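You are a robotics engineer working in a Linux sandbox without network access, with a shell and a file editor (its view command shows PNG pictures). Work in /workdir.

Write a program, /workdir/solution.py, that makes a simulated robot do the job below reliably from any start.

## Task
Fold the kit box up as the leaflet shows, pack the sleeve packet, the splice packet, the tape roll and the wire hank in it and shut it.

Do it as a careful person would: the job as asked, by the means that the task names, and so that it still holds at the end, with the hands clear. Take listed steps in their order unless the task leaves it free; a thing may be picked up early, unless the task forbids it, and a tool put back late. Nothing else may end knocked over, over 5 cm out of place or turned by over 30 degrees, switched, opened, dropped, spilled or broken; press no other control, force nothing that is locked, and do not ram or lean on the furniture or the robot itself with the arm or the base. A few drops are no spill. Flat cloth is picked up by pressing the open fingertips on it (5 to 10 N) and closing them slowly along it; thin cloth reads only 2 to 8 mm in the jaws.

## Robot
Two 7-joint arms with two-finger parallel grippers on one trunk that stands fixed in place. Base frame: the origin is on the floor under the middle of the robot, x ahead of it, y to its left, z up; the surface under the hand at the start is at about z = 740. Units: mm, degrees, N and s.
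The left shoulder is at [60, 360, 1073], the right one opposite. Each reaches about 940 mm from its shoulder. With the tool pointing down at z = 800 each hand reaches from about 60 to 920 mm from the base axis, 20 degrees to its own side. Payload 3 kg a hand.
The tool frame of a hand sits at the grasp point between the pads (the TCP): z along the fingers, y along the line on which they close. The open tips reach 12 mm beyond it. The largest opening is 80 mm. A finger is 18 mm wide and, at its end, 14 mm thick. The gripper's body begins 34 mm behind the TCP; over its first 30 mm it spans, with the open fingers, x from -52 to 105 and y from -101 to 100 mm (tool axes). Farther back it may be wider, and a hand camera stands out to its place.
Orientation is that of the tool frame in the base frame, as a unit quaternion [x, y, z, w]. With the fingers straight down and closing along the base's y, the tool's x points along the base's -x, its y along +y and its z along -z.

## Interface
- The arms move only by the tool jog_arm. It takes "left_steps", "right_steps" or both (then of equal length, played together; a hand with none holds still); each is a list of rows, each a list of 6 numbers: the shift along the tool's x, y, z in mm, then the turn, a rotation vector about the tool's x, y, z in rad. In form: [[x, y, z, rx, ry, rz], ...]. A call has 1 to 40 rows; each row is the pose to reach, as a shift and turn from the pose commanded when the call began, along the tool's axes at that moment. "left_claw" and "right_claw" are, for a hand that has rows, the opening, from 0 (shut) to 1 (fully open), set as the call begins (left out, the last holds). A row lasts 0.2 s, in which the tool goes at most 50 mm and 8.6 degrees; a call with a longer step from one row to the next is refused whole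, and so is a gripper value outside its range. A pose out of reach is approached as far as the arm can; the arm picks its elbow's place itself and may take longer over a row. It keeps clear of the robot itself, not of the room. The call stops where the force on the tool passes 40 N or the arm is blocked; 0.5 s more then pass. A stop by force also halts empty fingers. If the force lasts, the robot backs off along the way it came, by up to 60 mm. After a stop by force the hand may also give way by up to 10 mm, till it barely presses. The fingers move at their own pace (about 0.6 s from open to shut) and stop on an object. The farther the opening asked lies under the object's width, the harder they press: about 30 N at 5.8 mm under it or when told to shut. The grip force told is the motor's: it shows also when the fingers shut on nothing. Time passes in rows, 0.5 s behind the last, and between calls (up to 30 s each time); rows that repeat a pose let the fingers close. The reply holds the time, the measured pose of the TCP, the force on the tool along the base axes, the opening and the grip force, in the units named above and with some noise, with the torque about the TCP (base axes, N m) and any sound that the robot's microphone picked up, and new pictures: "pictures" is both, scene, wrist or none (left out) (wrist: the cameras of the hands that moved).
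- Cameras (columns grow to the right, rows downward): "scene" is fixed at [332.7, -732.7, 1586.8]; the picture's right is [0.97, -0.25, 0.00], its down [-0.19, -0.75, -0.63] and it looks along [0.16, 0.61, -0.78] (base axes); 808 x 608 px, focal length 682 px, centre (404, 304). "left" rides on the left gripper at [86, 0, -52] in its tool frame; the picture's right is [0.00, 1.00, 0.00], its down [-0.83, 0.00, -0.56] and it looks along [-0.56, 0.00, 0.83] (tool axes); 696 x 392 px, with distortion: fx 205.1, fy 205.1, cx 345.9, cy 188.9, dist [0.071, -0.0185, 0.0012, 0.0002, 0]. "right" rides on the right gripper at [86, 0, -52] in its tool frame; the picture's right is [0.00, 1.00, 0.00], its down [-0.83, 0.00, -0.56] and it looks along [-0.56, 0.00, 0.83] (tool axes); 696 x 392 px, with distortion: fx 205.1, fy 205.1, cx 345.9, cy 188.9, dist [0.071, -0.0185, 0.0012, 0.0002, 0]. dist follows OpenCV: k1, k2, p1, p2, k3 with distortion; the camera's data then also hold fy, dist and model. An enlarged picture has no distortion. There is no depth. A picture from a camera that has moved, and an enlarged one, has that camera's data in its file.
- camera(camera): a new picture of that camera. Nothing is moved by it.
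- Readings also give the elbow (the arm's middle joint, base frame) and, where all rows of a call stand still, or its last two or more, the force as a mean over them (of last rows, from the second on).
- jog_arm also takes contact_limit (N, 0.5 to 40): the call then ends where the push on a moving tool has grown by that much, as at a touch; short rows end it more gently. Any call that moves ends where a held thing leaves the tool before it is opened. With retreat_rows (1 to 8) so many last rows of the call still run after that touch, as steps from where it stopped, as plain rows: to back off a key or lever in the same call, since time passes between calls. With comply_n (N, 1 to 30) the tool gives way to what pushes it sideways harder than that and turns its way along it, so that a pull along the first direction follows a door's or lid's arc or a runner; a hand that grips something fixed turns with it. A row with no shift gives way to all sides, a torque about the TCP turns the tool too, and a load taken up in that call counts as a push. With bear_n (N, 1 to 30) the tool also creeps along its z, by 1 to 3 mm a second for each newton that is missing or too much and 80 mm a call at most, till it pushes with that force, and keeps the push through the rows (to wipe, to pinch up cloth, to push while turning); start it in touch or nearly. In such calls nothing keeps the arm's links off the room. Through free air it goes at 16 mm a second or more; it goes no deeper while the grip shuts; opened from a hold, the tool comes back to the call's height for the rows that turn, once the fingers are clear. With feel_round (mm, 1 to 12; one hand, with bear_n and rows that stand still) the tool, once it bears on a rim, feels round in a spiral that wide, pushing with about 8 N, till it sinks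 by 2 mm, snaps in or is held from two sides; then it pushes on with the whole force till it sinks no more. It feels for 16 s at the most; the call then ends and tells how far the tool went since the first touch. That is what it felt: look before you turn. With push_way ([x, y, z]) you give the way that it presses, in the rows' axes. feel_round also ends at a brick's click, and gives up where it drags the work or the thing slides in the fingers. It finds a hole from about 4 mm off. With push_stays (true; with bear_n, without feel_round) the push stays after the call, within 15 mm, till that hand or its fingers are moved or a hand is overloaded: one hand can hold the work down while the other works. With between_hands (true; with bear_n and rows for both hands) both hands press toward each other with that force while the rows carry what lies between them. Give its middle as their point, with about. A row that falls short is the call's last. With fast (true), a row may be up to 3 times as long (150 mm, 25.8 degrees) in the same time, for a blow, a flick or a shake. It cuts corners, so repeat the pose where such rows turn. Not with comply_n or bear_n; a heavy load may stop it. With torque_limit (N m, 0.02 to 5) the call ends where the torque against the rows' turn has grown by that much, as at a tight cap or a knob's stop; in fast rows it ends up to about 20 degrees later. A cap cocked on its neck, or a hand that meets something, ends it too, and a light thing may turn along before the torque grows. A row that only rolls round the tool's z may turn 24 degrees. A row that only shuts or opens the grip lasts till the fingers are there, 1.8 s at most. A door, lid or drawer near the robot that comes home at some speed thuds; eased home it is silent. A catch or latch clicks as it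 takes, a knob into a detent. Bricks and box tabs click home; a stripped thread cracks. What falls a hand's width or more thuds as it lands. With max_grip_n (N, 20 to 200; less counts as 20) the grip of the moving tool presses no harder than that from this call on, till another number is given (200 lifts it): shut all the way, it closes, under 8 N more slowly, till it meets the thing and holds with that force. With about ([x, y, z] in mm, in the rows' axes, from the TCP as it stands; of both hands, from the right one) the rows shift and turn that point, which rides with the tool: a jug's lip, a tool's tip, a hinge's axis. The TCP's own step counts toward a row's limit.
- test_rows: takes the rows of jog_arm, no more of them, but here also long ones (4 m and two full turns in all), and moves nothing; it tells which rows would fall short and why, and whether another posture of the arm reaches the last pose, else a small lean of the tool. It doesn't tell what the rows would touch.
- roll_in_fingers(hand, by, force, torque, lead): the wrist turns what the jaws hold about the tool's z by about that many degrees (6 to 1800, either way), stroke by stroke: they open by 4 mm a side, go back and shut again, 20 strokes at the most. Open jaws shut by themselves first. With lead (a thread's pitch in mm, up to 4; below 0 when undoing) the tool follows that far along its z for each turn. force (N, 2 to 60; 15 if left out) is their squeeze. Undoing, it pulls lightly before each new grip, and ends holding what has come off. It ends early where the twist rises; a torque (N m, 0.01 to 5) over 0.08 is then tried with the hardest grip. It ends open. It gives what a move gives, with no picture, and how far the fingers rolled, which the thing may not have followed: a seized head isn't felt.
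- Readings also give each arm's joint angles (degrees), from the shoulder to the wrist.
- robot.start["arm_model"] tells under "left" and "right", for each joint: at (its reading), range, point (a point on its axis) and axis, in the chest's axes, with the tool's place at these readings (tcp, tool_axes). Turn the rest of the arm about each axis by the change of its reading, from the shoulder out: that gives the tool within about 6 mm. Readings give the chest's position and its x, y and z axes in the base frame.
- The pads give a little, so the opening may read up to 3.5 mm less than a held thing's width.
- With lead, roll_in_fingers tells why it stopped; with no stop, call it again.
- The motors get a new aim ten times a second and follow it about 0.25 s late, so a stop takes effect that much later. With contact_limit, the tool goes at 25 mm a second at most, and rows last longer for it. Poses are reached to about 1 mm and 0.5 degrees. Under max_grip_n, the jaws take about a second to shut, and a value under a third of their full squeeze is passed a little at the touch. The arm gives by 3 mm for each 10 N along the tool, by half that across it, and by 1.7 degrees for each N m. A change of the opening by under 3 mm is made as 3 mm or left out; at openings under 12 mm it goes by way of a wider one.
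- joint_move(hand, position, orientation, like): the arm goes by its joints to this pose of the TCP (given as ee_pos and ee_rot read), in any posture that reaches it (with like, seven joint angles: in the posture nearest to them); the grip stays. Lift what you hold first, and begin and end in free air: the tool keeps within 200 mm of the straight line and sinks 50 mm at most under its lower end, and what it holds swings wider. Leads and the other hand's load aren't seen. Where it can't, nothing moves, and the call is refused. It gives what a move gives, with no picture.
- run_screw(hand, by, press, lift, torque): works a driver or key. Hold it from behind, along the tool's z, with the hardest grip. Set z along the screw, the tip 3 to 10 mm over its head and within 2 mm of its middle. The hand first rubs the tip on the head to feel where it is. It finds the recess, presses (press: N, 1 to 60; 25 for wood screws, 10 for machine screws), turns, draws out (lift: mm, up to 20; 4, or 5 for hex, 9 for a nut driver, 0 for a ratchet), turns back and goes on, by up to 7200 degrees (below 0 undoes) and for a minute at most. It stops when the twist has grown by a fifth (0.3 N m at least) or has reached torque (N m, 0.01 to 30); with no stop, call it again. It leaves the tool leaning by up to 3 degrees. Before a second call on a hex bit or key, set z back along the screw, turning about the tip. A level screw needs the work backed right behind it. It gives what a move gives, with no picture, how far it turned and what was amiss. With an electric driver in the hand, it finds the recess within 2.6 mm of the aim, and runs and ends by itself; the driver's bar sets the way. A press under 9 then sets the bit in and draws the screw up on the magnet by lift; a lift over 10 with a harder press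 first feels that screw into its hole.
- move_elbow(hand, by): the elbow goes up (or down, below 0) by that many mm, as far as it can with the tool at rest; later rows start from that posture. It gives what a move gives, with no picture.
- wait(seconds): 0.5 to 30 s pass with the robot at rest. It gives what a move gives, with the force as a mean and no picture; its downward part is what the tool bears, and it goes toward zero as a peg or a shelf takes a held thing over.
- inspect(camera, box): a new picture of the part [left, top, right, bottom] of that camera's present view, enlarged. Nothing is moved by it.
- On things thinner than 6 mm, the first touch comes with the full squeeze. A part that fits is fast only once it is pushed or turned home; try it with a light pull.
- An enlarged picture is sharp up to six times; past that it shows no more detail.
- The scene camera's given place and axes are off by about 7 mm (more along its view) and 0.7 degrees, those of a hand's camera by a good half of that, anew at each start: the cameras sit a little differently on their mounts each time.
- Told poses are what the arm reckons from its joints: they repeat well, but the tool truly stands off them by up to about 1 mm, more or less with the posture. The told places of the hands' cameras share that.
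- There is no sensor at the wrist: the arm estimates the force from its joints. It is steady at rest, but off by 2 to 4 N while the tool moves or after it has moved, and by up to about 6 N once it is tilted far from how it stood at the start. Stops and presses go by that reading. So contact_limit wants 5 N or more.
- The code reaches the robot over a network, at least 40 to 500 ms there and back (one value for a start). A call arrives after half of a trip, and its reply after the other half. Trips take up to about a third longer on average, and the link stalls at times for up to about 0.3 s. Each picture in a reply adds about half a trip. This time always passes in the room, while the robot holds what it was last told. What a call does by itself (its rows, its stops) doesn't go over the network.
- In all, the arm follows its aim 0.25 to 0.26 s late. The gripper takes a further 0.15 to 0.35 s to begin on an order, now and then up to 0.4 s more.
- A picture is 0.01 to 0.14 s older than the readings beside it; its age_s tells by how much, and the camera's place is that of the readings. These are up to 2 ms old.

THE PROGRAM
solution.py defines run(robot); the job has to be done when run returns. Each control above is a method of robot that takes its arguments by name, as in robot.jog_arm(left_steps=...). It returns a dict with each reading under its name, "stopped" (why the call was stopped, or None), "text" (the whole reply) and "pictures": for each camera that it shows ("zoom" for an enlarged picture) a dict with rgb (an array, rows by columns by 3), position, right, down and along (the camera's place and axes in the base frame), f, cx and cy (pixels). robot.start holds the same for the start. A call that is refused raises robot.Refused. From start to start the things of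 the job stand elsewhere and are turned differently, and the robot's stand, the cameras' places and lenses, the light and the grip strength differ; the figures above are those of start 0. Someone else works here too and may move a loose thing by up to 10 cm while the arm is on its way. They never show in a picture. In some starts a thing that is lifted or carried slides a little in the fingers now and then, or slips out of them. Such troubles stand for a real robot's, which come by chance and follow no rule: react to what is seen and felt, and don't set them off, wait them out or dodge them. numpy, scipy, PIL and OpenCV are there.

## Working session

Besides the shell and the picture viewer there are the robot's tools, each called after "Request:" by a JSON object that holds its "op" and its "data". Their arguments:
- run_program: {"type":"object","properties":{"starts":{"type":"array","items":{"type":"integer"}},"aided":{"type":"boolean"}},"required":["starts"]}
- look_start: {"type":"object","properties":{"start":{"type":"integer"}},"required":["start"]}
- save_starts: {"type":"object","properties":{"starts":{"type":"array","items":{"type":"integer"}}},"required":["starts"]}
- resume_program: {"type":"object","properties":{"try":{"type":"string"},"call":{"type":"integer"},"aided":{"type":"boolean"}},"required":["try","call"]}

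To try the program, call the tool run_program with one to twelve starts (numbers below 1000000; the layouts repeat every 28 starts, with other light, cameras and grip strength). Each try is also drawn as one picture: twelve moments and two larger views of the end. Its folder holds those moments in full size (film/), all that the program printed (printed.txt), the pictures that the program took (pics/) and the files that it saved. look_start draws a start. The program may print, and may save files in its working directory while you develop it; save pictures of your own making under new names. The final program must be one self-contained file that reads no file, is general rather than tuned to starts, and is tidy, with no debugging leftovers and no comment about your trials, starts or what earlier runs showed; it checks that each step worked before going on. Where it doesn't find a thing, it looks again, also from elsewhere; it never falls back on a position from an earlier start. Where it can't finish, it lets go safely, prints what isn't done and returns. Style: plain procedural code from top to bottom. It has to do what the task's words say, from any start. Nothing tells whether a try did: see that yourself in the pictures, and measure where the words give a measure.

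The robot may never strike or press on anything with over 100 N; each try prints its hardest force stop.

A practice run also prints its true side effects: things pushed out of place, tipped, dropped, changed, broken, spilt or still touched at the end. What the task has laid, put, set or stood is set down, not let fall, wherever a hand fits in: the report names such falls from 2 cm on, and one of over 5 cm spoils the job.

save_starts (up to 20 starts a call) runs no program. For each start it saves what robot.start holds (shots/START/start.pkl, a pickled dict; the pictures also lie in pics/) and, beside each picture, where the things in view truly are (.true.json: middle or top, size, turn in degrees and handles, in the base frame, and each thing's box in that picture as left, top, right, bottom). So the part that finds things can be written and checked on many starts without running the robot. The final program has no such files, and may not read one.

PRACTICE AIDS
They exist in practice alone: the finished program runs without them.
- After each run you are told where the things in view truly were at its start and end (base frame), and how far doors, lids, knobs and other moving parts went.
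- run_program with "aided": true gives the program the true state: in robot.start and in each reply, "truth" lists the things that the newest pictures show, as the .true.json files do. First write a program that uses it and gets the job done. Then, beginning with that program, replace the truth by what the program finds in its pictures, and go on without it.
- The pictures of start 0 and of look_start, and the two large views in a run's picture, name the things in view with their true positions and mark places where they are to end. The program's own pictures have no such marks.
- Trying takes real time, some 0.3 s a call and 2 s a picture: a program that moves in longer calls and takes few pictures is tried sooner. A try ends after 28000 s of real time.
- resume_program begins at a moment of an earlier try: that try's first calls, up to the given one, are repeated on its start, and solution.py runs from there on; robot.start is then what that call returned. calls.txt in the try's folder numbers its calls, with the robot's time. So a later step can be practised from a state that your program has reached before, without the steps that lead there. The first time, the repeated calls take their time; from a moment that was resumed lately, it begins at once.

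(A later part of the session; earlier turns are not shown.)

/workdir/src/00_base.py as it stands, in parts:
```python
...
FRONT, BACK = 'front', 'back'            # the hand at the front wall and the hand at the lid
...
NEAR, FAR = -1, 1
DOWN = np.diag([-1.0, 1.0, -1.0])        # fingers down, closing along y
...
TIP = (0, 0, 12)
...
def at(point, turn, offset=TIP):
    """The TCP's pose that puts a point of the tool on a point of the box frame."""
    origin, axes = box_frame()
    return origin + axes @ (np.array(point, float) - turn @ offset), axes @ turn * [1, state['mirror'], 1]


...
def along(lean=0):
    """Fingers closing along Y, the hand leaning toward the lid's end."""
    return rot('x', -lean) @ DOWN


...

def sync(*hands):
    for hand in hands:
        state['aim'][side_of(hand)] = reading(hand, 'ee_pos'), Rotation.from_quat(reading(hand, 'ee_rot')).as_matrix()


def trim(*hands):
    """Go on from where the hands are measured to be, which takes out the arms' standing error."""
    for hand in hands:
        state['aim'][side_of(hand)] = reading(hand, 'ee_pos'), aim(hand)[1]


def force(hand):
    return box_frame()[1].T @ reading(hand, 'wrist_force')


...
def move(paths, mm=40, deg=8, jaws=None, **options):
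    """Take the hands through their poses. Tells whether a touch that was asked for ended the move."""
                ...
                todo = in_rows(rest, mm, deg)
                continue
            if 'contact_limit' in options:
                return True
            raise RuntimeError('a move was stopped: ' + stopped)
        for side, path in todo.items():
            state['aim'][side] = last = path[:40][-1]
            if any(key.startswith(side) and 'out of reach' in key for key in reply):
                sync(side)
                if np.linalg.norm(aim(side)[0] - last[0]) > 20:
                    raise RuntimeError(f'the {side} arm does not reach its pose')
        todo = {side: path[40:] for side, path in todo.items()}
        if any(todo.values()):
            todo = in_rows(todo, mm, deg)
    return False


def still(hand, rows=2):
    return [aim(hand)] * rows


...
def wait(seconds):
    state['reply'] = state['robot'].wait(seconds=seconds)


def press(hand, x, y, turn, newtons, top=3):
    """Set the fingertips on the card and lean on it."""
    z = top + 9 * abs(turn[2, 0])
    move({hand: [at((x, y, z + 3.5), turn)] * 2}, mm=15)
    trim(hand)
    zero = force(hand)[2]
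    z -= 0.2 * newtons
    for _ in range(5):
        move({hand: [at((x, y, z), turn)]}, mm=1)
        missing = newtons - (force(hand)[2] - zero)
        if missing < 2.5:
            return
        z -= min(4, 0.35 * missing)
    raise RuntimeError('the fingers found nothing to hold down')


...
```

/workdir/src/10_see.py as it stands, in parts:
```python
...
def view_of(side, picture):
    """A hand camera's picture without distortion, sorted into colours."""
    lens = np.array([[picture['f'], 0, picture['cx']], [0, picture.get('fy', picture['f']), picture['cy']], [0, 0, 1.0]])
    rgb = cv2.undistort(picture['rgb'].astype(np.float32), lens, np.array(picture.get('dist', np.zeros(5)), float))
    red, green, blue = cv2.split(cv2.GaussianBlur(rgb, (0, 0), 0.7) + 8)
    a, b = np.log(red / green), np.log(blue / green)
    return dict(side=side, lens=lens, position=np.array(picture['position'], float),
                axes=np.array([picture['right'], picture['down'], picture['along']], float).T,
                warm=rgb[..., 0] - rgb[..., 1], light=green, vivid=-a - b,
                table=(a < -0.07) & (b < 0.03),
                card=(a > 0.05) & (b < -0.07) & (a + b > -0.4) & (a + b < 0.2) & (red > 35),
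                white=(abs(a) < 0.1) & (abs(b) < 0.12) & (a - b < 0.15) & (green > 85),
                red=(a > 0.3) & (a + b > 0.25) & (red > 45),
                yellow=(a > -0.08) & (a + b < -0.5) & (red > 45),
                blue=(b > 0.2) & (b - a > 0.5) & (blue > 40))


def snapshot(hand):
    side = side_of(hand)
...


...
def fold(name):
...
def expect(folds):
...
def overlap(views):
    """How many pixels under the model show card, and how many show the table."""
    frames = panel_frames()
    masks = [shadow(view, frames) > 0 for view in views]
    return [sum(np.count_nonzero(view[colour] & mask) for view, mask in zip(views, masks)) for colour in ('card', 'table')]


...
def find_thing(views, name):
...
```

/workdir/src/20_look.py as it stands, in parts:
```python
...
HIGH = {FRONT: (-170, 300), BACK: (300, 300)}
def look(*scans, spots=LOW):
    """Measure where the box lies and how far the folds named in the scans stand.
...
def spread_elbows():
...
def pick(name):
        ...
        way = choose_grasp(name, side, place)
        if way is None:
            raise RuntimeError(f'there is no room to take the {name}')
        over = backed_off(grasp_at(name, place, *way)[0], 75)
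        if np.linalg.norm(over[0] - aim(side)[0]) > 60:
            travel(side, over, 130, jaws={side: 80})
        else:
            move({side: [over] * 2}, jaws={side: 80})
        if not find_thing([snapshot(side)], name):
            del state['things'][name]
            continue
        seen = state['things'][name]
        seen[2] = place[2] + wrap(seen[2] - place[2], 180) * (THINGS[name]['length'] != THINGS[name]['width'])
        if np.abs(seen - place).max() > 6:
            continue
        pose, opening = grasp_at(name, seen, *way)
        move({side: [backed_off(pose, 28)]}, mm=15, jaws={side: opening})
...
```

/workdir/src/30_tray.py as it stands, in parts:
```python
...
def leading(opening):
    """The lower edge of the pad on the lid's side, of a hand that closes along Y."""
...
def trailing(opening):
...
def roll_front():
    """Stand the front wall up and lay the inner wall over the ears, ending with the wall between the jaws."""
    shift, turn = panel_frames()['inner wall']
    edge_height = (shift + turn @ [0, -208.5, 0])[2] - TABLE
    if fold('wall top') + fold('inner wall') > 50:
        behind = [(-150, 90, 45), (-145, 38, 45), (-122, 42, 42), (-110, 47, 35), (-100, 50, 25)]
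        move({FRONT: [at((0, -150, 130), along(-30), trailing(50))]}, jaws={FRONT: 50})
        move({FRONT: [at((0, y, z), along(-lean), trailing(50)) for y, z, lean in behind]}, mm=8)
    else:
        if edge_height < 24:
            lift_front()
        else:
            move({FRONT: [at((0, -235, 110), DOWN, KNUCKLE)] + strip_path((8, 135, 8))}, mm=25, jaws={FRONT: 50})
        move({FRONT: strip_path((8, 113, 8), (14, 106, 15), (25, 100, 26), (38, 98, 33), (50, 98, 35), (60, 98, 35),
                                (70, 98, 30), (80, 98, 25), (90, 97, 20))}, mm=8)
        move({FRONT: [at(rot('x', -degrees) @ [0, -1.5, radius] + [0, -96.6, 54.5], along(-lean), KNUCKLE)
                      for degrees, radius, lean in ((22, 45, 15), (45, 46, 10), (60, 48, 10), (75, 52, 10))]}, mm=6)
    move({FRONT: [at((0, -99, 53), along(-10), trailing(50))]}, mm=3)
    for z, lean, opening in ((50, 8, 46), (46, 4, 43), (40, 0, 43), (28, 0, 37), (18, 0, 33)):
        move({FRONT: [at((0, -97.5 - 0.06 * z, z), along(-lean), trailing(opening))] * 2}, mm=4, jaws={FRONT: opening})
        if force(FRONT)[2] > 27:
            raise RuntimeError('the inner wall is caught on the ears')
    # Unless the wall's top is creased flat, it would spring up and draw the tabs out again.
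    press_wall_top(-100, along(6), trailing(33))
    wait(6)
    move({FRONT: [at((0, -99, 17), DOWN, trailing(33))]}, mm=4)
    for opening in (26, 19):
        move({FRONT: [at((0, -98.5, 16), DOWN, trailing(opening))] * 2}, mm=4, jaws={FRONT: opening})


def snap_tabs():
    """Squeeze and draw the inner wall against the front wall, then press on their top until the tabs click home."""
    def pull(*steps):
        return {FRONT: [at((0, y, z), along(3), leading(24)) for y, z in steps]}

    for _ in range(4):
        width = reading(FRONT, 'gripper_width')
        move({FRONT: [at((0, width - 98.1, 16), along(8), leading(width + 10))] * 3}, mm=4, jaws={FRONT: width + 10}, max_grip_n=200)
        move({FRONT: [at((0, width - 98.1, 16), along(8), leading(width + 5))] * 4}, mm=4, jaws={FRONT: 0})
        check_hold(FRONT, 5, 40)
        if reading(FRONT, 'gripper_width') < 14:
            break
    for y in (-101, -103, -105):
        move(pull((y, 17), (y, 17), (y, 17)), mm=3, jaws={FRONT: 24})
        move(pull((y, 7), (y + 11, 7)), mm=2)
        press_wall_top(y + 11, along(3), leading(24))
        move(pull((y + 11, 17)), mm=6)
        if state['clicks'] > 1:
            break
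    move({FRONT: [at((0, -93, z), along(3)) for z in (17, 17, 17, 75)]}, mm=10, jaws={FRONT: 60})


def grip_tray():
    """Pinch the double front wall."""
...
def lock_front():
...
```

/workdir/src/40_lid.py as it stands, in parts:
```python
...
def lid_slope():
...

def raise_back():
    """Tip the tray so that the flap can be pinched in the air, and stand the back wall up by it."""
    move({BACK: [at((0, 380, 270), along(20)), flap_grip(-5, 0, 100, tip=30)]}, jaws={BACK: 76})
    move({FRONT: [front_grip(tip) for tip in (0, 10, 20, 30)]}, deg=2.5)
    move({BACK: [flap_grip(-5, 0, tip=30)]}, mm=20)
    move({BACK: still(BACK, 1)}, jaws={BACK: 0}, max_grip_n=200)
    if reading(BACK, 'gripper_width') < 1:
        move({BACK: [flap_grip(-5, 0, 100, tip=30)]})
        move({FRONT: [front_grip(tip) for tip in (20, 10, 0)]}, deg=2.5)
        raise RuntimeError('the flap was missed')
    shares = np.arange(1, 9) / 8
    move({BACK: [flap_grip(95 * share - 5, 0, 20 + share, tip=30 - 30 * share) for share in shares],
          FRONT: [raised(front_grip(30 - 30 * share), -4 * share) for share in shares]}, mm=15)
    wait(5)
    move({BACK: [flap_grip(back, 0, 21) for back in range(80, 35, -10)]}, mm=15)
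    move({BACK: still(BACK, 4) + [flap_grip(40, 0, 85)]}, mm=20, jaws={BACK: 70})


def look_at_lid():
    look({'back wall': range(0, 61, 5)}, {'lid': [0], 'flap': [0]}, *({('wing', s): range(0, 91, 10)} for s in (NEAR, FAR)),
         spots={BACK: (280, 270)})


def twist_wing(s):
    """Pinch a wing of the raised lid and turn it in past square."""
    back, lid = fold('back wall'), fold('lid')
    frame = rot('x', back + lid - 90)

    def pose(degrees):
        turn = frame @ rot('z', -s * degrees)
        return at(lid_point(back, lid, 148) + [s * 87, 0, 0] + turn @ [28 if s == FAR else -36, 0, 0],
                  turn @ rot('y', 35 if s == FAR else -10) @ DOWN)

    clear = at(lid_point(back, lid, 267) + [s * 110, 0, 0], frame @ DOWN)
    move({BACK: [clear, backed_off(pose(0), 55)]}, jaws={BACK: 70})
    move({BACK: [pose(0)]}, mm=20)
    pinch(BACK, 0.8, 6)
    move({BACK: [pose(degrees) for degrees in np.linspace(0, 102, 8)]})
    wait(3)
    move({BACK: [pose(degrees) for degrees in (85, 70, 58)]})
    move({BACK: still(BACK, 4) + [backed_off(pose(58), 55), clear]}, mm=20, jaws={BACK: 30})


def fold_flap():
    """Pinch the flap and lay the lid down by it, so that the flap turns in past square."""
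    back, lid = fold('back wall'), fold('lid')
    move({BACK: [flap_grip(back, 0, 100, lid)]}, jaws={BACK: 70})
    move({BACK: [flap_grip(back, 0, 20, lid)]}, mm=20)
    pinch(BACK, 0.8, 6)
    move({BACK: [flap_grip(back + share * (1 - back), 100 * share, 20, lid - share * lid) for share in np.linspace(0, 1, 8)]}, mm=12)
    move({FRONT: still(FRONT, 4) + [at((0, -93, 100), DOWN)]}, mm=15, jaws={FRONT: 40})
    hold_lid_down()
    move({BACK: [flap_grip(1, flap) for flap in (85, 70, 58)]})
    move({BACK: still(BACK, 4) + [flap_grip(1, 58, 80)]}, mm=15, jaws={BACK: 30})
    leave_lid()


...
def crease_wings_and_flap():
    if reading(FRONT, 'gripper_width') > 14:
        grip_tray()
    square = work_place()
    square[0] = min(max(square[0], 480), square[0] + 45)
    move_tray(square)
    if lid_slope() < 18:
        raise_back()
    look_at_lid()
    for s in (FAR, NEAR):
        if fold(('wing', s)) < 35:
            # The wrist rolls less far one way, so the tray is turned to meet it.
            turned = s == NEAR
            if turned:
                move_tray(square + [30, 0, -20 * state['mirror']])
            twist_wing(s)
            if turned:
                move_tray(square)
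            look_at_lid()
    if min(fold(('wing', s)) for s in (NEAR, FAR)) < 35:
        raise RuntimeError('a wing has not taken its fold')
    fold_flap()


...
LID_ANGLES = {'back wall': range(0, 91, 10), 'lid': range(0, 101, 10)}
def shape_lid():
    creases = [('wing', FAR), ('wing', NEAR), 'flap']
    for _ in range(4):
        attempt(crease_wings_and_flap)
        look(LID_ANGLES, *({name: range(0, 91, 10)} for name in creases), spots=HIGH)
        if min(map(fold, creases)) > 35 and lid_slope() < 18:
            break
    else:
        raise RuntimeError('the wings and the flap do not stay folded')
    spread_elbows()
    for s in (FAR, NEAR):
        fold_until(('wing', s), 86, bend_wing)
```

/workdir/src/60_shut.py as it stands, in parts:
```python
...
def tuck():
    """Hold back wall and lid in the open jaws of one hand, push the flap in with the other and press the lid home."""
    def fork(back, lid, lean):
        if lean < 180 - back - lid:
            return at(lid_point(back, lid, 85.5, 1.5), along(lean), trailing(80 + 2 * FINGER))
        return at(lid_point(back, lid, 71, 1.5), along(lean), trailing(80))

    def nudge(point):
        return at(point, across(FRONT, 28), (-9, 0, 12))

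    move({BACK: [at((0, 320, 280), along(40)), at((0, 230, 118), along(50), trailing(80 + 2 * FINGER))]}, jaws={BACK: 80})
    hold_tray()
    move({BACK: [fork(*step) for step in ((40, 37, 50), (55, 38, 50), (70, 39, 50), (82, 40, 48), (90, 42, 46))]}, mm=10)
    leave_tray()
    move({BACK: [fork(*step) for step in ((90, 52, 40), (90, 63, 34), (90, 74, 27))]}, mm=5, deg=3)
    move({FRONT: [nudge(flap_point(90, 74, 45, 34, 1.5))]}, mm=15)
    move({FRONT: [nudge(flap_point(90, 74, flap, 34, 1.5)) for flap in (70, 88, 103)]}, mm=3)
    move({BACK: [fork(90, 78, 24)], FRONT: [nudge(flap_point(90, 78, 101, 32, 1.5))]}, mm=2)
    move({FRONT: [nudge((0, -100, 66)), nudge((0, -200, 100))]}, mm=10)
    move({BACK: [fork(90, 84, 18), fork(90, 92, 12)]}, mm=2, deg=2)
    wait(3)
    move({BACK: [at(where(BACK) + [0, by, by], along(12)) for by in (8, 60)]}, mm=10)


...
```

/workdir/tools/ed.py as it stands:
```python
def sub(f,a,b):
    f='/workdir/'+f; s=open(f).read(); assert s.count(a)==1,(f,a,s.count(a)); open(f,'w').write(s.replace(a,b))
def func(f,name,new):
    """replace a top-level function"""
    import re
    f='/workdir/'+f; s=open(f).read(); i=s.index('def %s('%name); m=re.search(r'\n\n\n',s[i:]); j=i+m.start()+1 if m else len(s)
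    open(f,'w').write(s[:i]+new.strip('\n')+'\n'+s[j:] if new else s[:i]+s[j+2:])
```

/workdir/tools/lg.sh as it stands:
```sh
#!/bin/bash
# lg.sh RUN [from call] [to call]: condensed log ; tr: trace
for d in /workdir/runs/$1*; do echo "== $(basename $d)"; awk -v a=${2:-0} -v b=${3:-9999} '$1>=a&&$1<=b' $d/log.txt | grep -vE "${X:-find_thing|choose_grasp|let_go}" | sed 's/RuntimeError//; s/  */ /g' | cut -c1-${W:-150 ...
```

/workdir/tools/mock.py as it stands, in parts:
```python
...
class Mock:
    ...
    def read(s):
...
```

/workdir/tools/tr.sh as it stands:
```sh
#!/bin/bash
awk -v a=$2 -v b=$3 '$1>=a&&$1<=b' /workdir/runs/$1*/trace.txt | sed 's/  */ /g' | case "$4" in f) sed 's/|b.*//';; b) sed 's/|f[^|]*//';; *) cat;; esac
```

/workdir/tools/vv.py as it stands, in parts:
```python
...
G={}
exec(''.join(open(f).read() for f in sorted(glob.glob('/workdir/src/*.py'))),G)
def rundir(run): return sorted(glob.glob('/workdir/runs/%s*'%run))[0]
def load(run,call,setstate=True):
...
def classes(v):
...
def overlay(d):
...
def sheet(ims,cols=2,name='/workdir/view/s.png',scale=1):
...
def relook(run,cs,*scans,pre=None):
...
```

```bash
cd /workdir && python tools/sm.py 061; tools/tr.sh 061 228 256 f
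```

```text
061_start33 lf:Lf=88 Rf=87 Lb=89 Rb=87 F=18 T=4 I=1; <235 STOP row 2 (right hand): the held thing left the tool; t>; <242 STOP row 2 (right hand): the held thing left the tool; t>; rf:Rs=88 Lf=90 Rf=90 F=89 T=78 I=91; <246 STOP row 2 (left hand): passed its limit at 40 N (the re>; <249 SOUND heard: click, click>; st:T=81 I=98; gt:w9.4 Ls=89 F=90 I=100; #259; rb:T=79 I=101; tw:Rw=57; tw:L=-3 Lw=56 Fl=-4; gt:w9.4; 
  !!316 twist_wing -1 ('the left jaws do not hold what they should')  |f [2.2 -96.7 31.9] F[0 -1 9] w9.4 |b [-122.3 274.3 95.4] F[0 0 -3] w0.0
  ; gt:w9.4; ff:Fl=58; <354 STOP row 6 (right hand): passed its limit at 40 N (the r>; 
  !!354 bend_wing 1 0 ('a move was stopped: stopped in row 6 (right hand): the force on the tool passed its limit at 40 N (the readings are from after L=-0  |f [0.6 163.3 5.1] F[-1 1 2] w80.0 |b [90.2 299.8 91.7] F[1 -
  ; bw:Rw=92; bw:Lw=90; #395
228 418 roll_front Lf=115 Rf=105 F=92 T=57 I=15 B=-0 d[-0 -1 -0] |f [0.4 -87.4 64.6] F[-1 -6 2] w49.0 
229 420 roll_front Rf=106 I=24 d[-0 -1 -0] |f [1.0 -76.7 60.2] F[-1 -5 5] w49.2 
230 421 roll_front Lf=99 Rf=104 F=90 T=60 I=29 d[-0 -1 -0] |f [0.9 -76.1 56.7] F[1 3 5] w46.7 
231 422 roll_front Rs=85 T=57 I=40 d[-0 -1 -0] |f [1.3 -76.9 52.8] F[1 2 8] w43.7 
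232 423 roll_front Rs=86 Lf=97 Rf=101 T=44 I=68 d[-0 -1 -0] |f [1.4 -78.4 46.0] F[-2 -1 11] w42.6 
233 425 roll_front Lf=93 Rf=93 T=51 I=82 d[-0 -1 -0] |f [1.4 -80.4 32.2] F[1 -3 7] w37.3 
234 426 roll_front I=95 d[-0 -1 -0] |f [2.0 -82.9 22.3] F[1 -2 8] w33.1 
235 428 press_wall_top Lf=92 Rf=92 T=52 I=96 d[-0 -1 -0] |f [1.3 -82.8 20.0] F[0 1 0] w32.9 
236 431 press_wall_top T=57 d[-0 -1 -0] |f [1.4 -84.4 12.2] F[-4 -5 18] w32.9 
237 432 press_wall_top Rs=87 T=63 I=90 d[-0 -1 -0] |f [1.7 -84.2 11.5] F[-6 -5 24] w33.6 
238 434 press_wall_top T=66 I=87 d[-0 -1 -0] |f [1.7 -84.1 11.2] F[-7 -6 27] w33.8 
239 435 press_wall_top T=72 I=81 d[-0 -1 -0] |f [1.7 -84.1 10.5] F[-6 -4 30] w34.3 
240 441 roll_front Rs=89 Lf=90 Rf=90 F=89 T=91 I=63 d[1 -1 -0] |f [1.9 -84.7 8.6] F[-4 -6 26] w34.0 
241 443 roll_front Rs=88 T=77 I=76 B=1 d[-0 -1 -0] tilt2 |f [0.6 -82.8 16.9] F[3 -2 0] w32.9 
242 444 roll_front I=84 d[-0 -0 -0] |f [-0.1 -86.4 15.8] F[1 -1 0] w25.1 
243 446 roll_front d[-0 -0 -0] |f [0.2 -86.4 16.5] F[0 -3 0] w25.3 
244 447 roll_front I=91 d[-0 -0 -0] |f [0.3 -89.4 16.3] F[2 -3 0] w18.4 
245 448 snap_tabs T=76 d[-0 -0 -0] |f [0.3 -93.5 18.5] F[0 3 0] w28.5 
246 449 snap_tabs F=90 T=70 I=110 d[1 2 -0] |f [1.1 -92.4 18.7] F[1 0 1] w10.3 
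247 451 snap_tabs T=71 d[1 2 -0] |f [0.3 -92.8 17.8] F[2 -4 3] w10.6 
248 453 snap_tabs B=-1 L=1 d[-0 -4 -0] |f [-2.0 -106.5 17.6] F[-1 17 -1] w25.8 
249 456 snap_tabs T=81 I=98 L=0 d[1 -3 -0] |f [-0.2 -102.8 11.2] F[-3 -3 11] w23.7 
250 457 snap_tabs d[1 -3 -0] |f [-1.3 -102.4 17.0] F[0 0 0] w23.7 
251 459 snap_tabs d[1 -3 -0] |f [-1.5 -92.4 74.2] F[0 1 1] w59.6 
252 461 ease_off d[-0 -0 -0] |f [-0.8 -91.9 74.0] F[-1 1 1] w59.6 
253 462 ease_off d[-0 -0 -0] |f [-0.5 -91.8 73.8] F[1 1 1] w59.6 
254 465 look d[-0 -0 -0] |f [-1.3 -127.8 149.3] F[-1 1 -1] w79.6 
```

```bash
cd /workdir && tools/lg.sh 061 270 356 | cut -c1-150; tools/tr.sh 061 348 355; grep -h "look" runs/060*/log.txt runs/059*/log.txt | grep "back w" | cut -c1-130
```

```text
== 061_start33
270 504 raise_back T=79 I=101 d[-2 -2 0]
272 507 look back w:32 lid:-1 flap:1 wing-1:3 wing+1:1 n209 1.1% d[-1 -3 -0]
279 529 twist_wing 1 L=2 Rw=57 d[-0 -3 -0]
281 533 look back w:30 lid:-2 flap:2 wing-1:1 wing+1:58 n208 1.2% d[-0 -3 -0]
291 559 twist_wing -1 L=-3 Lw=56 Fl=-4 d[-1 -1 0]
296 567 look back w:31 lid:-4 flap:-2 wing-1:18 wing+1:57 n203 1.3% d[-0 -3 -0]
302 578 look back w:26 lid:3 wing+1:56 wing-1:55 flap:-7 n388 0.6% d[-0 -1 -0]
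305 584 grip_tray w9.4 d[-0 -4 -0]
310 589 look back w:30 lid:-3 flap:-3 wing-1:18 wing+1:58 n205 1.4% d[-1 -3 0]
316 600 FAIL twist_wing -1 ('the left jaws do not hold what they should') d[-1 -3 0] |f [2.2 -96.7 31.9] F[0 -1 9] w9.4 |b [-122.3 274.3 95.4] F[0 0 -
322 612 look back w:17 lid:12 wing+1:53 wing-1:55 flap:-7 n372 0.6% d[-1 -1 -0]
325 619 grip_tray w9.4 d[-1 -3 -0]
330 625 look back w:28 lid:-2 flap:-4 wing-1:57 wing+1:57 n219 0.9% B=27 d[-1 -2 0]
345 656 fold_flap B=1 L=-1 Fl=58 d[2 1 0]
348 660 look back w:1 lid:-1 wing+1:56 wing-1:56 flap:57 n441 0.5% d[-1 -1 -0]
354 671 STOP row 6 (right hand): passed its limit at 40 N (the r
354 671 FAIL bend_wing 1 0 ('a move was stopped: stopped in row 6 (right hand): the force on the tool passed its limit at 40 N (the readings are from 
349 661 spread_elbows d[-1 -1 -0] |f [0.4 -170.0 299.6] F[1 0 0] w80.0 |b [-0.1 300.1 299.7] F[0 0 0] w80.0
350 662 spread_elbow d[-1 -1 -0] |f [0.2 -170.1 299.5] F[1 1 0] w80.0 |b [-0.2 300.4 299.6] F[0 0 0] w80.0
351 664 bend_wing d[-1 -1 -0] |f [0.5 -170.3 299.5] F[0 0 0] w80.0 |b [90.2 299.4 91.2] F[0 -1 0] w80.0
352 668 hold_lid_down d[-1 -1 -0] |f [1.8 163.9 94.6] F[0 0 -1] w80.0 |b [90.2 299.7 91.7] F[-1 -2 0] w80.0
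353 670 hold_down d[-1 -1 -0] |f [0.6 164.5 64.6] F[-1 -1 -3] w80.0 |b [90.2 299.8 91.7] F[1 -1 -1] w80.0
354 671 press B=1 L=-0 d[-1 -1 -0] |f [0.6 163.3 5.1] F[-1 1 2] w80.0 |b [90.2 299.8 91.7] F[1 -1 -1] w80.0
355 672 let_go d[-1 -1 -0] |f [0.6 163.3 5.1] F[-1 1 2] w80.0 |b [90.2 299.8 91.7] F[1 -1 -1] w80.0
292  624 look     back w:32 lid:-1 flap:1 wing-1:3 wing+1:3 n206 0.1% d[-2 -2 -0]
301  652 look     back w:32 lid:-0 flap:0 wing-1:3 wing+1:58 n207 0.1% d[-2 -1 -0]
316  689 look     back w:32 lid:-4 flap:-7 wing-1:56 wing+1:57 n209 0.1% d[-2 -1 -1]
334  730 look     back w:1 lid:-0 wing+1:57 wing-1:57 flap:58 n420 0.2% d[-1 0 0]
463 1043 look   back w:15 lid:12 flap:47 n399 2.1% d[-1 0 -0]
479 1093 look   back w:50 lid:45 flap:48 n316 2.3% d[-1 -1 0]
498 1143 look   back w:88 lid:90 flap:90 n406 1.0% d[-1 1 0]
501 1147 look   back w:89 lid:93 flap:90 n281 0.5% d[-1 1 -0]
272  504 look     back w:32 lid:-1 flap:2 wing-1:3 wing+1:3 n206 0.7% d[-1 -2 -0]
281  529 look     back w:31 lid:-2 flap:2 wing-1:2 wing+1:57 n206 1.0% d[-1 -3 -0]
296  562 look     back w:32 lid:-3 flap:-4 wing-1:57 wing+1:57 n210 1.2% T=70 I=110 d[-1 -3 -0]
314  599 look     back w:5 lid:-2 wing+1:59 wing-1:67 flap:22 n221 1.6% d[3 14 0]
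322  615 look     back w:4 lid:-1 wing+1:59 wing-1:66 flap:22 n214 1.5% d[4 14 1]
330  631 look     back w:3 lid:0 wing+1:59 wing-1:65 flap:26 n221 1.3% d[3 13 1]
338  647 look     back w:3 lid:1 wing+1:58 wing-1:66 flap:26 n228 1.4% d[3 13 -0]
298  563 look     back w:31 lid:-0 flap:2 wing-1:3 wing+1:3 n209 0.8% d[-0 -2 -0]
307  588 look     back w:30 lid:-1 flap:1 wing-1:0 wing+1:58 n208 0.8% d[-0 -2 -0]
322  620 look     back w:30 lid:-1 flap:-2 wing-1:58 wing+1:57 n219 0.7% d[-0 -2 -0]
340  656 look     back w:0 lid:-0 wing+1:56 wing-1:56 flap:59 n393 0.7% d[-0 -1 0]
484  972 look   back w:19 lid:3 flap:60 n387 3.8% d[1 -2 -1]
500 1021 look   back w:65 lid:28 flap:77 n234 3.5% d[-0 -6 0]
520 1066 look   back w:90 lid:90 flap:90 n304 2.8% d[-0 -4 -0]
523 1069 look   back w:89 lid:93 flap:90 n280 1.9% d[0 -2 -0]
327  613 look     back w:32 lid:-2 flap:-0 wing-1:-1 wing+1:0 n215 0.8% d[1 2 0]
336  638 look     back w:33 lid:-2 flap:-2 wing-1:-1 wing+1:48 n193 1.3% d[1 2 0]
351  672 look     back w:29 lid:-1 flap:-0 wing-1:57 wing+1:57 n212 0.8% d[0 3 1]
369  707 look     back w:-1 lid:2 wing+1:57 wing-1:55 flap:54 n431 0.7% d[0 0 0]
504 1014 look   back w:16 lid:12 flap:51 n364 3.4% d[1 0 0]
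520 1060 look   back w:48 lid:47 flap:56 n304 2.6% d[1 -1 0]
539 1104 look   back w:87 lid:91 flap:90 n383 2.5% d[1 -0 -0]
542 1107 look   back w:87 lid:94 flap:90 n281 2.5% d[1 0 -0]
```

```bash
cd /workdir && python - <<'E'
import pickle,glob,numpy as np
from scipy.spatial.transform import Rotation as R
for run in ('060_start31','060_start33','061_start33'):
    M={}
    out={'left':[],'right':[]}
    fs=sorted(glob.glob('runs/%s/v*.pkl'%run))
    if run.startswith('061'): fs=sorted(glob.glob('runs/060_start33/v*.pkl'))[:2]+fs
    for f in fs:
        v=pickle.load(open(f,'rb')); p=v['picture']; A=np.array([p['right'],p['down'],p['along']]).T; T=v['state']['aim'][v['side']][1]
        M.setdefault(v['side'],T.T@A)
        e=np.degrees(R.from_matrix(A@M[v['side']].T@T.T).magnitude())
        out[v['side']].append('%s:%.1f'%(f[-7:-4],e))
    for s in out: print(run,s,' '.join(out[s][::2] if run.startswith('060') else out[s]))
E
```

```text
060_start31 left 002:0.0 021:0.3 035:0.2 050:0.3 056:0.2 101:0.6 146:0.5 175:0.5 207:0.5 240:0.3 292:0.5 316:0.2 354:0.2 376:0.2 408:0.4 432:0.2 463:0.3 498:0.2
060_start31 right 003:0.0 008:0.2 022:0.4 047:0.4 052:0.3 077:0.4 123:0.4 159:0.1 190:0.4 222:0.1 275:0.1 353:0.3 387:0.4 396:0.1 414:0.2 443:0.2 478:0.2 500:0.4
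060_start33 left 002:0.0 016:0.3 023:0.2 049:0.2 094:0.3 130:0.4 161:0.5 195:0.2 256:0.2 281:0.2 314:0.3 330:0.4
060_start33 right 003:0.0 017:0.2 022:0.1 048:0.3 093:0.3 129:0.1 160:0.1 194:0.2 255:0.2 321:0.2 337:0.6
061_start33 left 002:0.0 256:0.3 272:0.2 281:0.1 296:0.4 302:0.5 310:0.4 322:0.2 330:0.0 348:0.1 360:0.1 378:0.3 395:0.2
061_start33 right 003:0.0 255:0.8 301:0.9 321:0.7 347:0.5 359:0.2 377:0.3 394:0.2
```

```bash
cd /workdir && PYTHONPATH=tools python - <<'E'
from ed import *
import glob
func('src/00_base.py','trim','')
for f in glob.glob('/workdir/src/*.py'):
    s=open(f).read().replace('trim(','sync('); open(f,'w').write(s)
sub('src/00_base.py','''def sync(*hands):
''','''def sync(*hands):
    """Go on from where the hands are measured to be, which takes out the arms' standing error."""
''')
sub('src/00_base.py','''    z = top + 9 * abs(turn[2, 0])
''','''    z = top + 9 * abs(turn[2, 0])
    sync(hand)
''')
sub('src/20_look.py','''        if not find_thing([snapshot(side)], name):''','''        sync(side)
        if not find_thing([snapshot(side)], name):''')
func('src/30_tray.py','press_wall_top','''
def press_wall_top(y, turn, offset, newtons):
    """With the front wall between the open jaws, press on its top with the palm."""
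    for z in (6, 3, 1, -0.5, -2, -3.5):
        if force(FRONT)[2] < newtons:
            move({FRONT: [at((0, y, z), turn, offset)] * 2}, mm=1.5)
''')
sub('src/30_tray.py',"press_wall_top(-100, along(6), trailing(33))","press_wall_top(-100, along(6), trailing(33), 28)")
sub('src/30_tray.py',"press_wall_top(y + 11, along(3), leading(24))","press_wall_top(y + 11, along(3), leading(24), 22)")
sub('src/40_lid.py',"""    move({FRONT: still(FRONT, 4) + [at((0, -93, 100), DOWN)]}, mm=15, jaws={FRONT: 40})
""","""    release_tray()
""")
sub('src/40_lid.py',"""def raise_back():""",'''def release_tray():
    """Let go of the front wall and press its tabs home again, since the pinch draws them up a little."""
    move({FRONT: still(FRONT, 4) + [at((0, -93, 16), DOWN)]}, mm=6, jaws={FRONT: 30})
    press_wall_top(-93, DOWN, TIP, 20)
    wait(3)
    move({FRONT: [at((0, -93, z), DOWN) for z in (10, 20, 100)]}, mm=15)


def raise_back():''')
func('src/40_lid.py','look_at_lid','''
def look_at_lid():
    wings = {('wing', s): [fold(('wing', s))] for s in (NEAR, FAR)}
    look({'back wall': range(0, 61, 5), 'lid': [0], 'flap': [0], **wings}, spots={BACK: (280, 270)})
''')
sub('src/40_lid.py',"""clear]}, mm=20, jaws={BACK: 30})
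""","""clear]}, mm=20, jaws={BACK: 30})
    expect({('wing', s): 57})
""")
sub('src/40_lid.py',"""    if min(fold(('wing', s)) for s in (NEAR, FAR)) < 35:
        raise RuntimeError('a wing has not taken its fold')
""","")
sub('src/10_see.py',"""    return dict(side=side, lens=lens,""","""    table = (a < -0.07) & (b < 0.03)
    _, labels, stats, _ = cv2.connectedComponentsWithStats(table.astype(np.uint8))
    return dict(side=side, lens=lens,""")
sub('src/10_see.py',"""                table=(a < -0.07) & (b < 0.03),
""","""                table=table, bare=table & (stats[labels, cv2.CC_STAT_AREA] > 2000),
""")
sub('src/10_see.py',"""for colour in ('card', 'table')]""","""for colour in ('card', 'bare')]""")
sub('src/10_see.py',"and how many show the table.","and how many show the bare table.")
E
sed -n 1,60p tools/vv.py; sed -n 44,56p src/10_see.py
```

```text
"""helpers: load the src program and saved views"""
import glob,pickle,numpy as np,cv2,os,sys
G={}
exec(''.join(open(f).read() for f in sorted(glob.glob('/workdir/src/*.py'))),G)
def rundir(run): return sorted(glob.glob('/workdir/runs/%s*'%run))[0]
def load(run,call,setstate=True):
    d=pickle.load(open(rundir(run)+'/v%04d.pkl'%call,'rb')); p=d['picture']; p['rgb']=cv2.imdecode(p['rgb'],1)[...,::-1].copy()
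    if setstate: G['state'].update(d['state'])
    d['view']=G['view_of'](d['side'],p); d['T']={t['name']:t for t in d['truth'] or []}
    d['und']=cv2.undistort(p['rgb'],d['view']['lens'],np.array(p['dist'],float))
    return d
def calls(run): return [int(os.path.basename(f)[1:5]) for f in sorted(glob.glob(rundir(run)+'/v*.pkl'))]
def classes(v):
    o=np.zeros(v['warm'].shape+(3,),np.uint8)
    for k,c in dict(table=(0,110,0),card=(160,110,60),white=(255,255,255),red=(255,0,0),yellow=(255,255,0),blue=(0,0,255)).items(): o[v[k]]=c
    return o
def overlay(d):
    im=d['und'].copy(); fr=G['panel_frames']()
    for n,p in G['PANELS'].items():
        s,t=fr[n]; px,ok=G['project'](d['view'],(np.r_[p['rim']]+[0,0,1.5])@t.T+s)
        for q in px[ok]:
            if 0<=q[0]<695 and 0<=q[1]<391: im[int(round(q[1])),int(round(q[0]))]=(255,0,255)
    return im
def sheet(ims,cols=2,name='/workdir/view/s.png',scale=1):
    ims=list(ims)
    while len(ims)%cols: ims.append(0*ims[0])
    o=np.vstack([np.hstack(ims[i:i+cols]) for i in range(0,len(ims),cols)])
    cv2.imwrite(name,cv2.resize(o,None,fx=scale,fy=scale,interpolation=cv2.INTER_AREA)[...,::-1])
if __name__=='__main__':
    ims=[]
    for a in sys.argv[2:]:
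        r,c=a.split('/'); d=load(r,int(c))
        ims+={'c':lambda:[d['und'],classes(d['view'])],'o':lambda:[overlay(d)],'p':lambda:[d['und']]}[sys.argv[1]]()
    sheet(ims)
def relook(run,cs,*scans,pre=None):
    D=[load(run,c) for c in cs]; it=iter([d['view'] for d in D]*3)
    G.update(move=lambda *a,**k:0,trim=lambda *a:0,snapshot=lambda h:next(it))
    if pre: G['expect'](pre)
    try: V=G['look'](*scans,spots=dict(list(G['LOW'].items())[:len(cs)])); c,t=G['overlap'](V)
    except RuntimeError as e: print(e); return D
    print(run,cs,G['state']['model']['place'].round(1),{n:round(G['fold'](n),1) for s in scans for n in s},'%.1f%%'%(100*t/c),'left',len(list(it)))
    return D
    rays = np.c_[pixels, np.ones(len(pixels))] @ np.linalg.inv(view['lens']).T @ axes.T
    return position + rays * (TABLE + height - position[2]) / np.minimum(rays[:, 2:], -0.01)


def sample(image, pixels):
    return cv2.remap(image.astype(np.float32), pixels.astype(np.float32), None, cv2.INTER_LINEAR)


def grown(mask, size):
    return cv2.dilate(mask.astype(np.uint8), np.ones((size, size))) > 0


# ---------------------------------------------------------------- the box as a model
```

```bash
cd /workdir && sed -i 's/trim=lambda/sync=lambda/' tools/vv.py && PYTHONPATH=tools python - <<'E'
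from vv import *
ims=[]
for r,cs in (('060_start41',(483,484)),('060_start41',(499,500)),('059',(503,504)),('060_start31',(462,463))):
    D=relook(r,cs,G['LID_ANGLES'],{'flap':range(90,19,-10)})
    T={**D[0]['T'],**D[1]['T']}; print([round(T['kit box '+n]['now']) for n in('back wall','lid','lid flap') if 'kit box '+n in T], T['kit box']['centre'])
    if len(ims)<4: ims+=[overlay(d) for d in D]
sheet(ims)
E
```

```text
Traceback (most recent call last):
  File "<stdin>", line 1, in <module>
  File "/workdir/tools/vv.py", line 2, in <module>
    import glob,pickle,numpy as np,cv2,os,sys
ModuleNotFoundError: No module named 'cv2'
```

View /workdir/view/s.png

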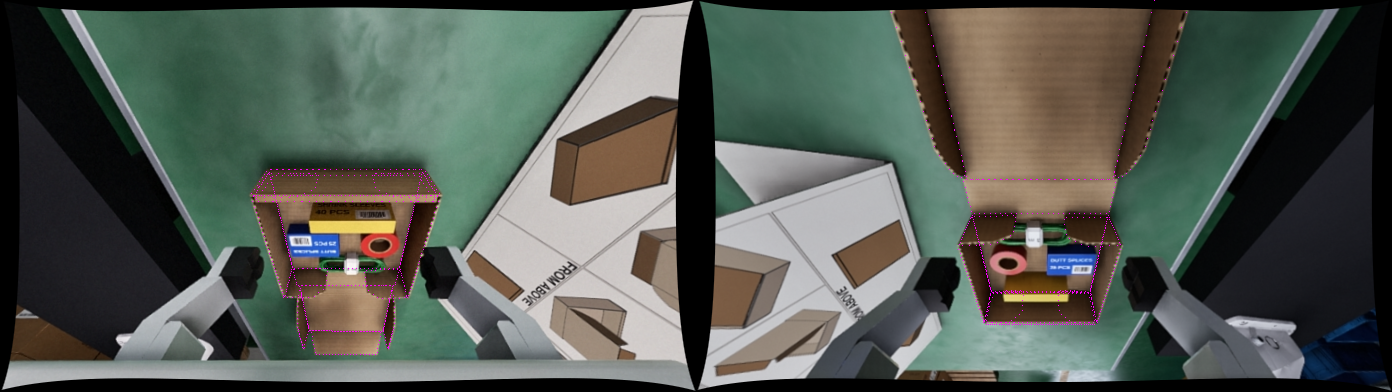

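```bash
cd /workdir/tools && python - <<'E'
from vv import *
ims=[]
for r,cs in (('060_start41',(483,484)),('060_start41',(499,500)),('059',(503,504)),('060_start31',(462,463))):
    D=relook(r,cs,G['LID_ANGLES'],{'flap':range(90,19,-10)})
    T={**D[0]['T'],**D[1]['T']}; print([round(T['kit box '+n]['now']) for n in('back wall','lid','lid flap') if 'kit box '+n in T], T['kit box']['centre'])
    if cs[0]==499: ims+=[overlay(d) for d in D]+[classes(d['view']) for d in D]
sheet(ims)
E
```

```text
060_start41 (483, 484) [483.3 -77.3   0.5] {'back wall': np.float64(19.0), 'lid': np.float64(3.2), 'flap': np.float64(59.8)} 1.6% left 4
[-1, 59] [484.0, -79.0, 741.0]
060_start41 (499, 500) [483.1 -77.1   0.8] {'back wall': np.float64(65.2), 'lid': np.float64(27.5), 'flap': np.float64(77.0)} 2.2% left 4
[45, 59] [483.0, -83.0, 741.0]
059 (503, 504) [482.5  78.8   0.6] {'back wall': np.float64(15.8), 'lid': np.float64(12.5), 'flap': np.float64(50.7)} 1.2% left 4
[-1, 58] [483.0, 79.0, 741.0]
060_start31 (462, 463) [559.1 -77.4   1. ] {'back wall': np.float64(15.1), 'lid': np.float64(12.5), 'flap': np.float64(47.3)} 0.3% left 4
[-1, 58] [558.0, -77.0, 741.0]
```

View /workdir/view/s.png

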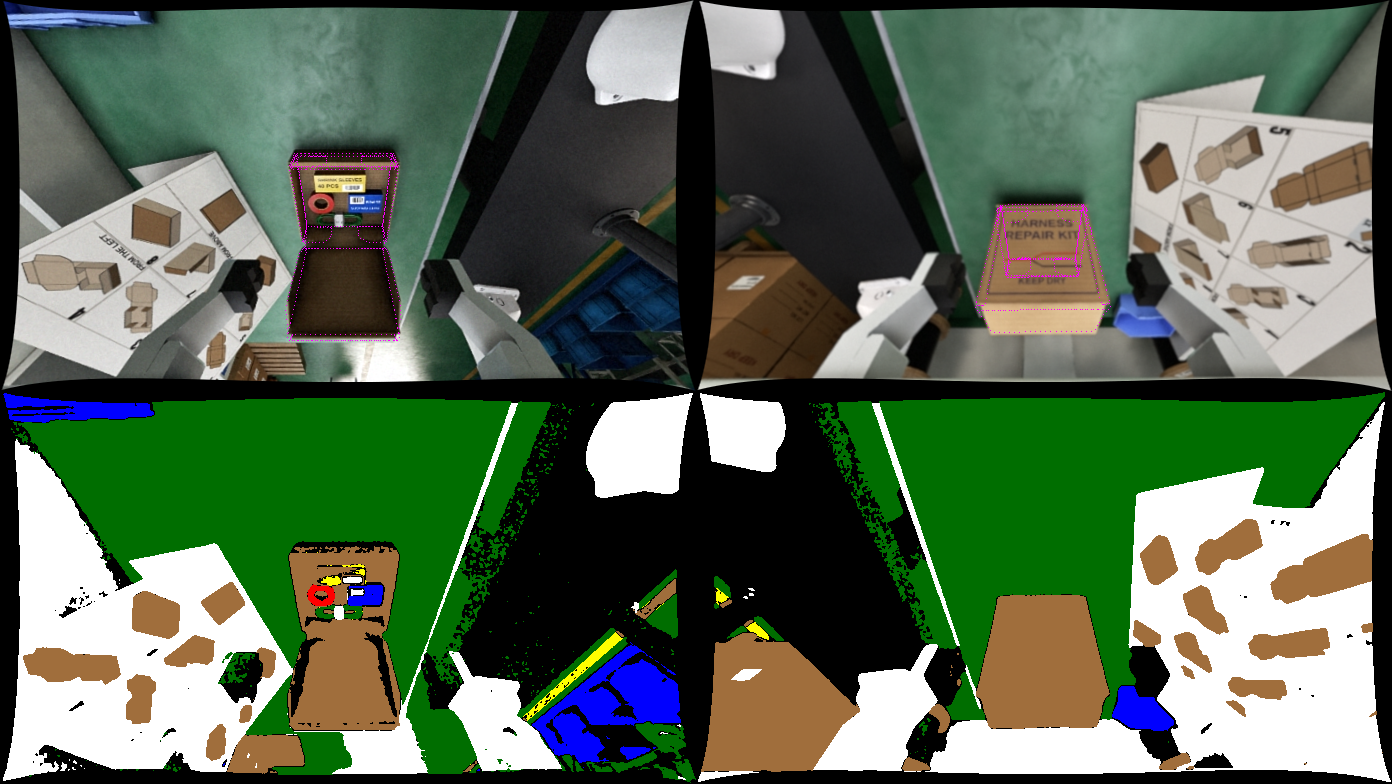

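```bash
cd /workdir/tools && python - <<'E'
from ed import *
sub('src/60_shut.py','''    move({BACK: [at((0, 320, 280), along(40))''','''    if lid_slope() < 110:
        # The pinch centres the tray exactly where it is taken to be.
        grip_tray()
        release_tray()
    move({BACK: [at((0, 320, 280), along(40))''')
sub('src/40_lid.py','''        look(LID_ANGLES, *({name: range(0, 91, 10)} for name in creases), spots=HIGH)
        if min(map(fold, creases)) > 35 and lid_slope() < 18:
''','''        look({'front wall': (90, 52)}, LID_ANGLES, *({name: range(0, 91, 10)} for name in creases), spots=HIGH)
        if fold('front wall') < 70:
            lock_front()
        elif min(map(fold, creases)) > 35 and lid_slope() < 18:
''')
sub('src/40_lid.py','''    spread_elbows()
''','''    expect({'front wall': 90})
    spread_elbows()
''')
E
cd ..; python tools/build.py dev
```

```text
(no output)
```

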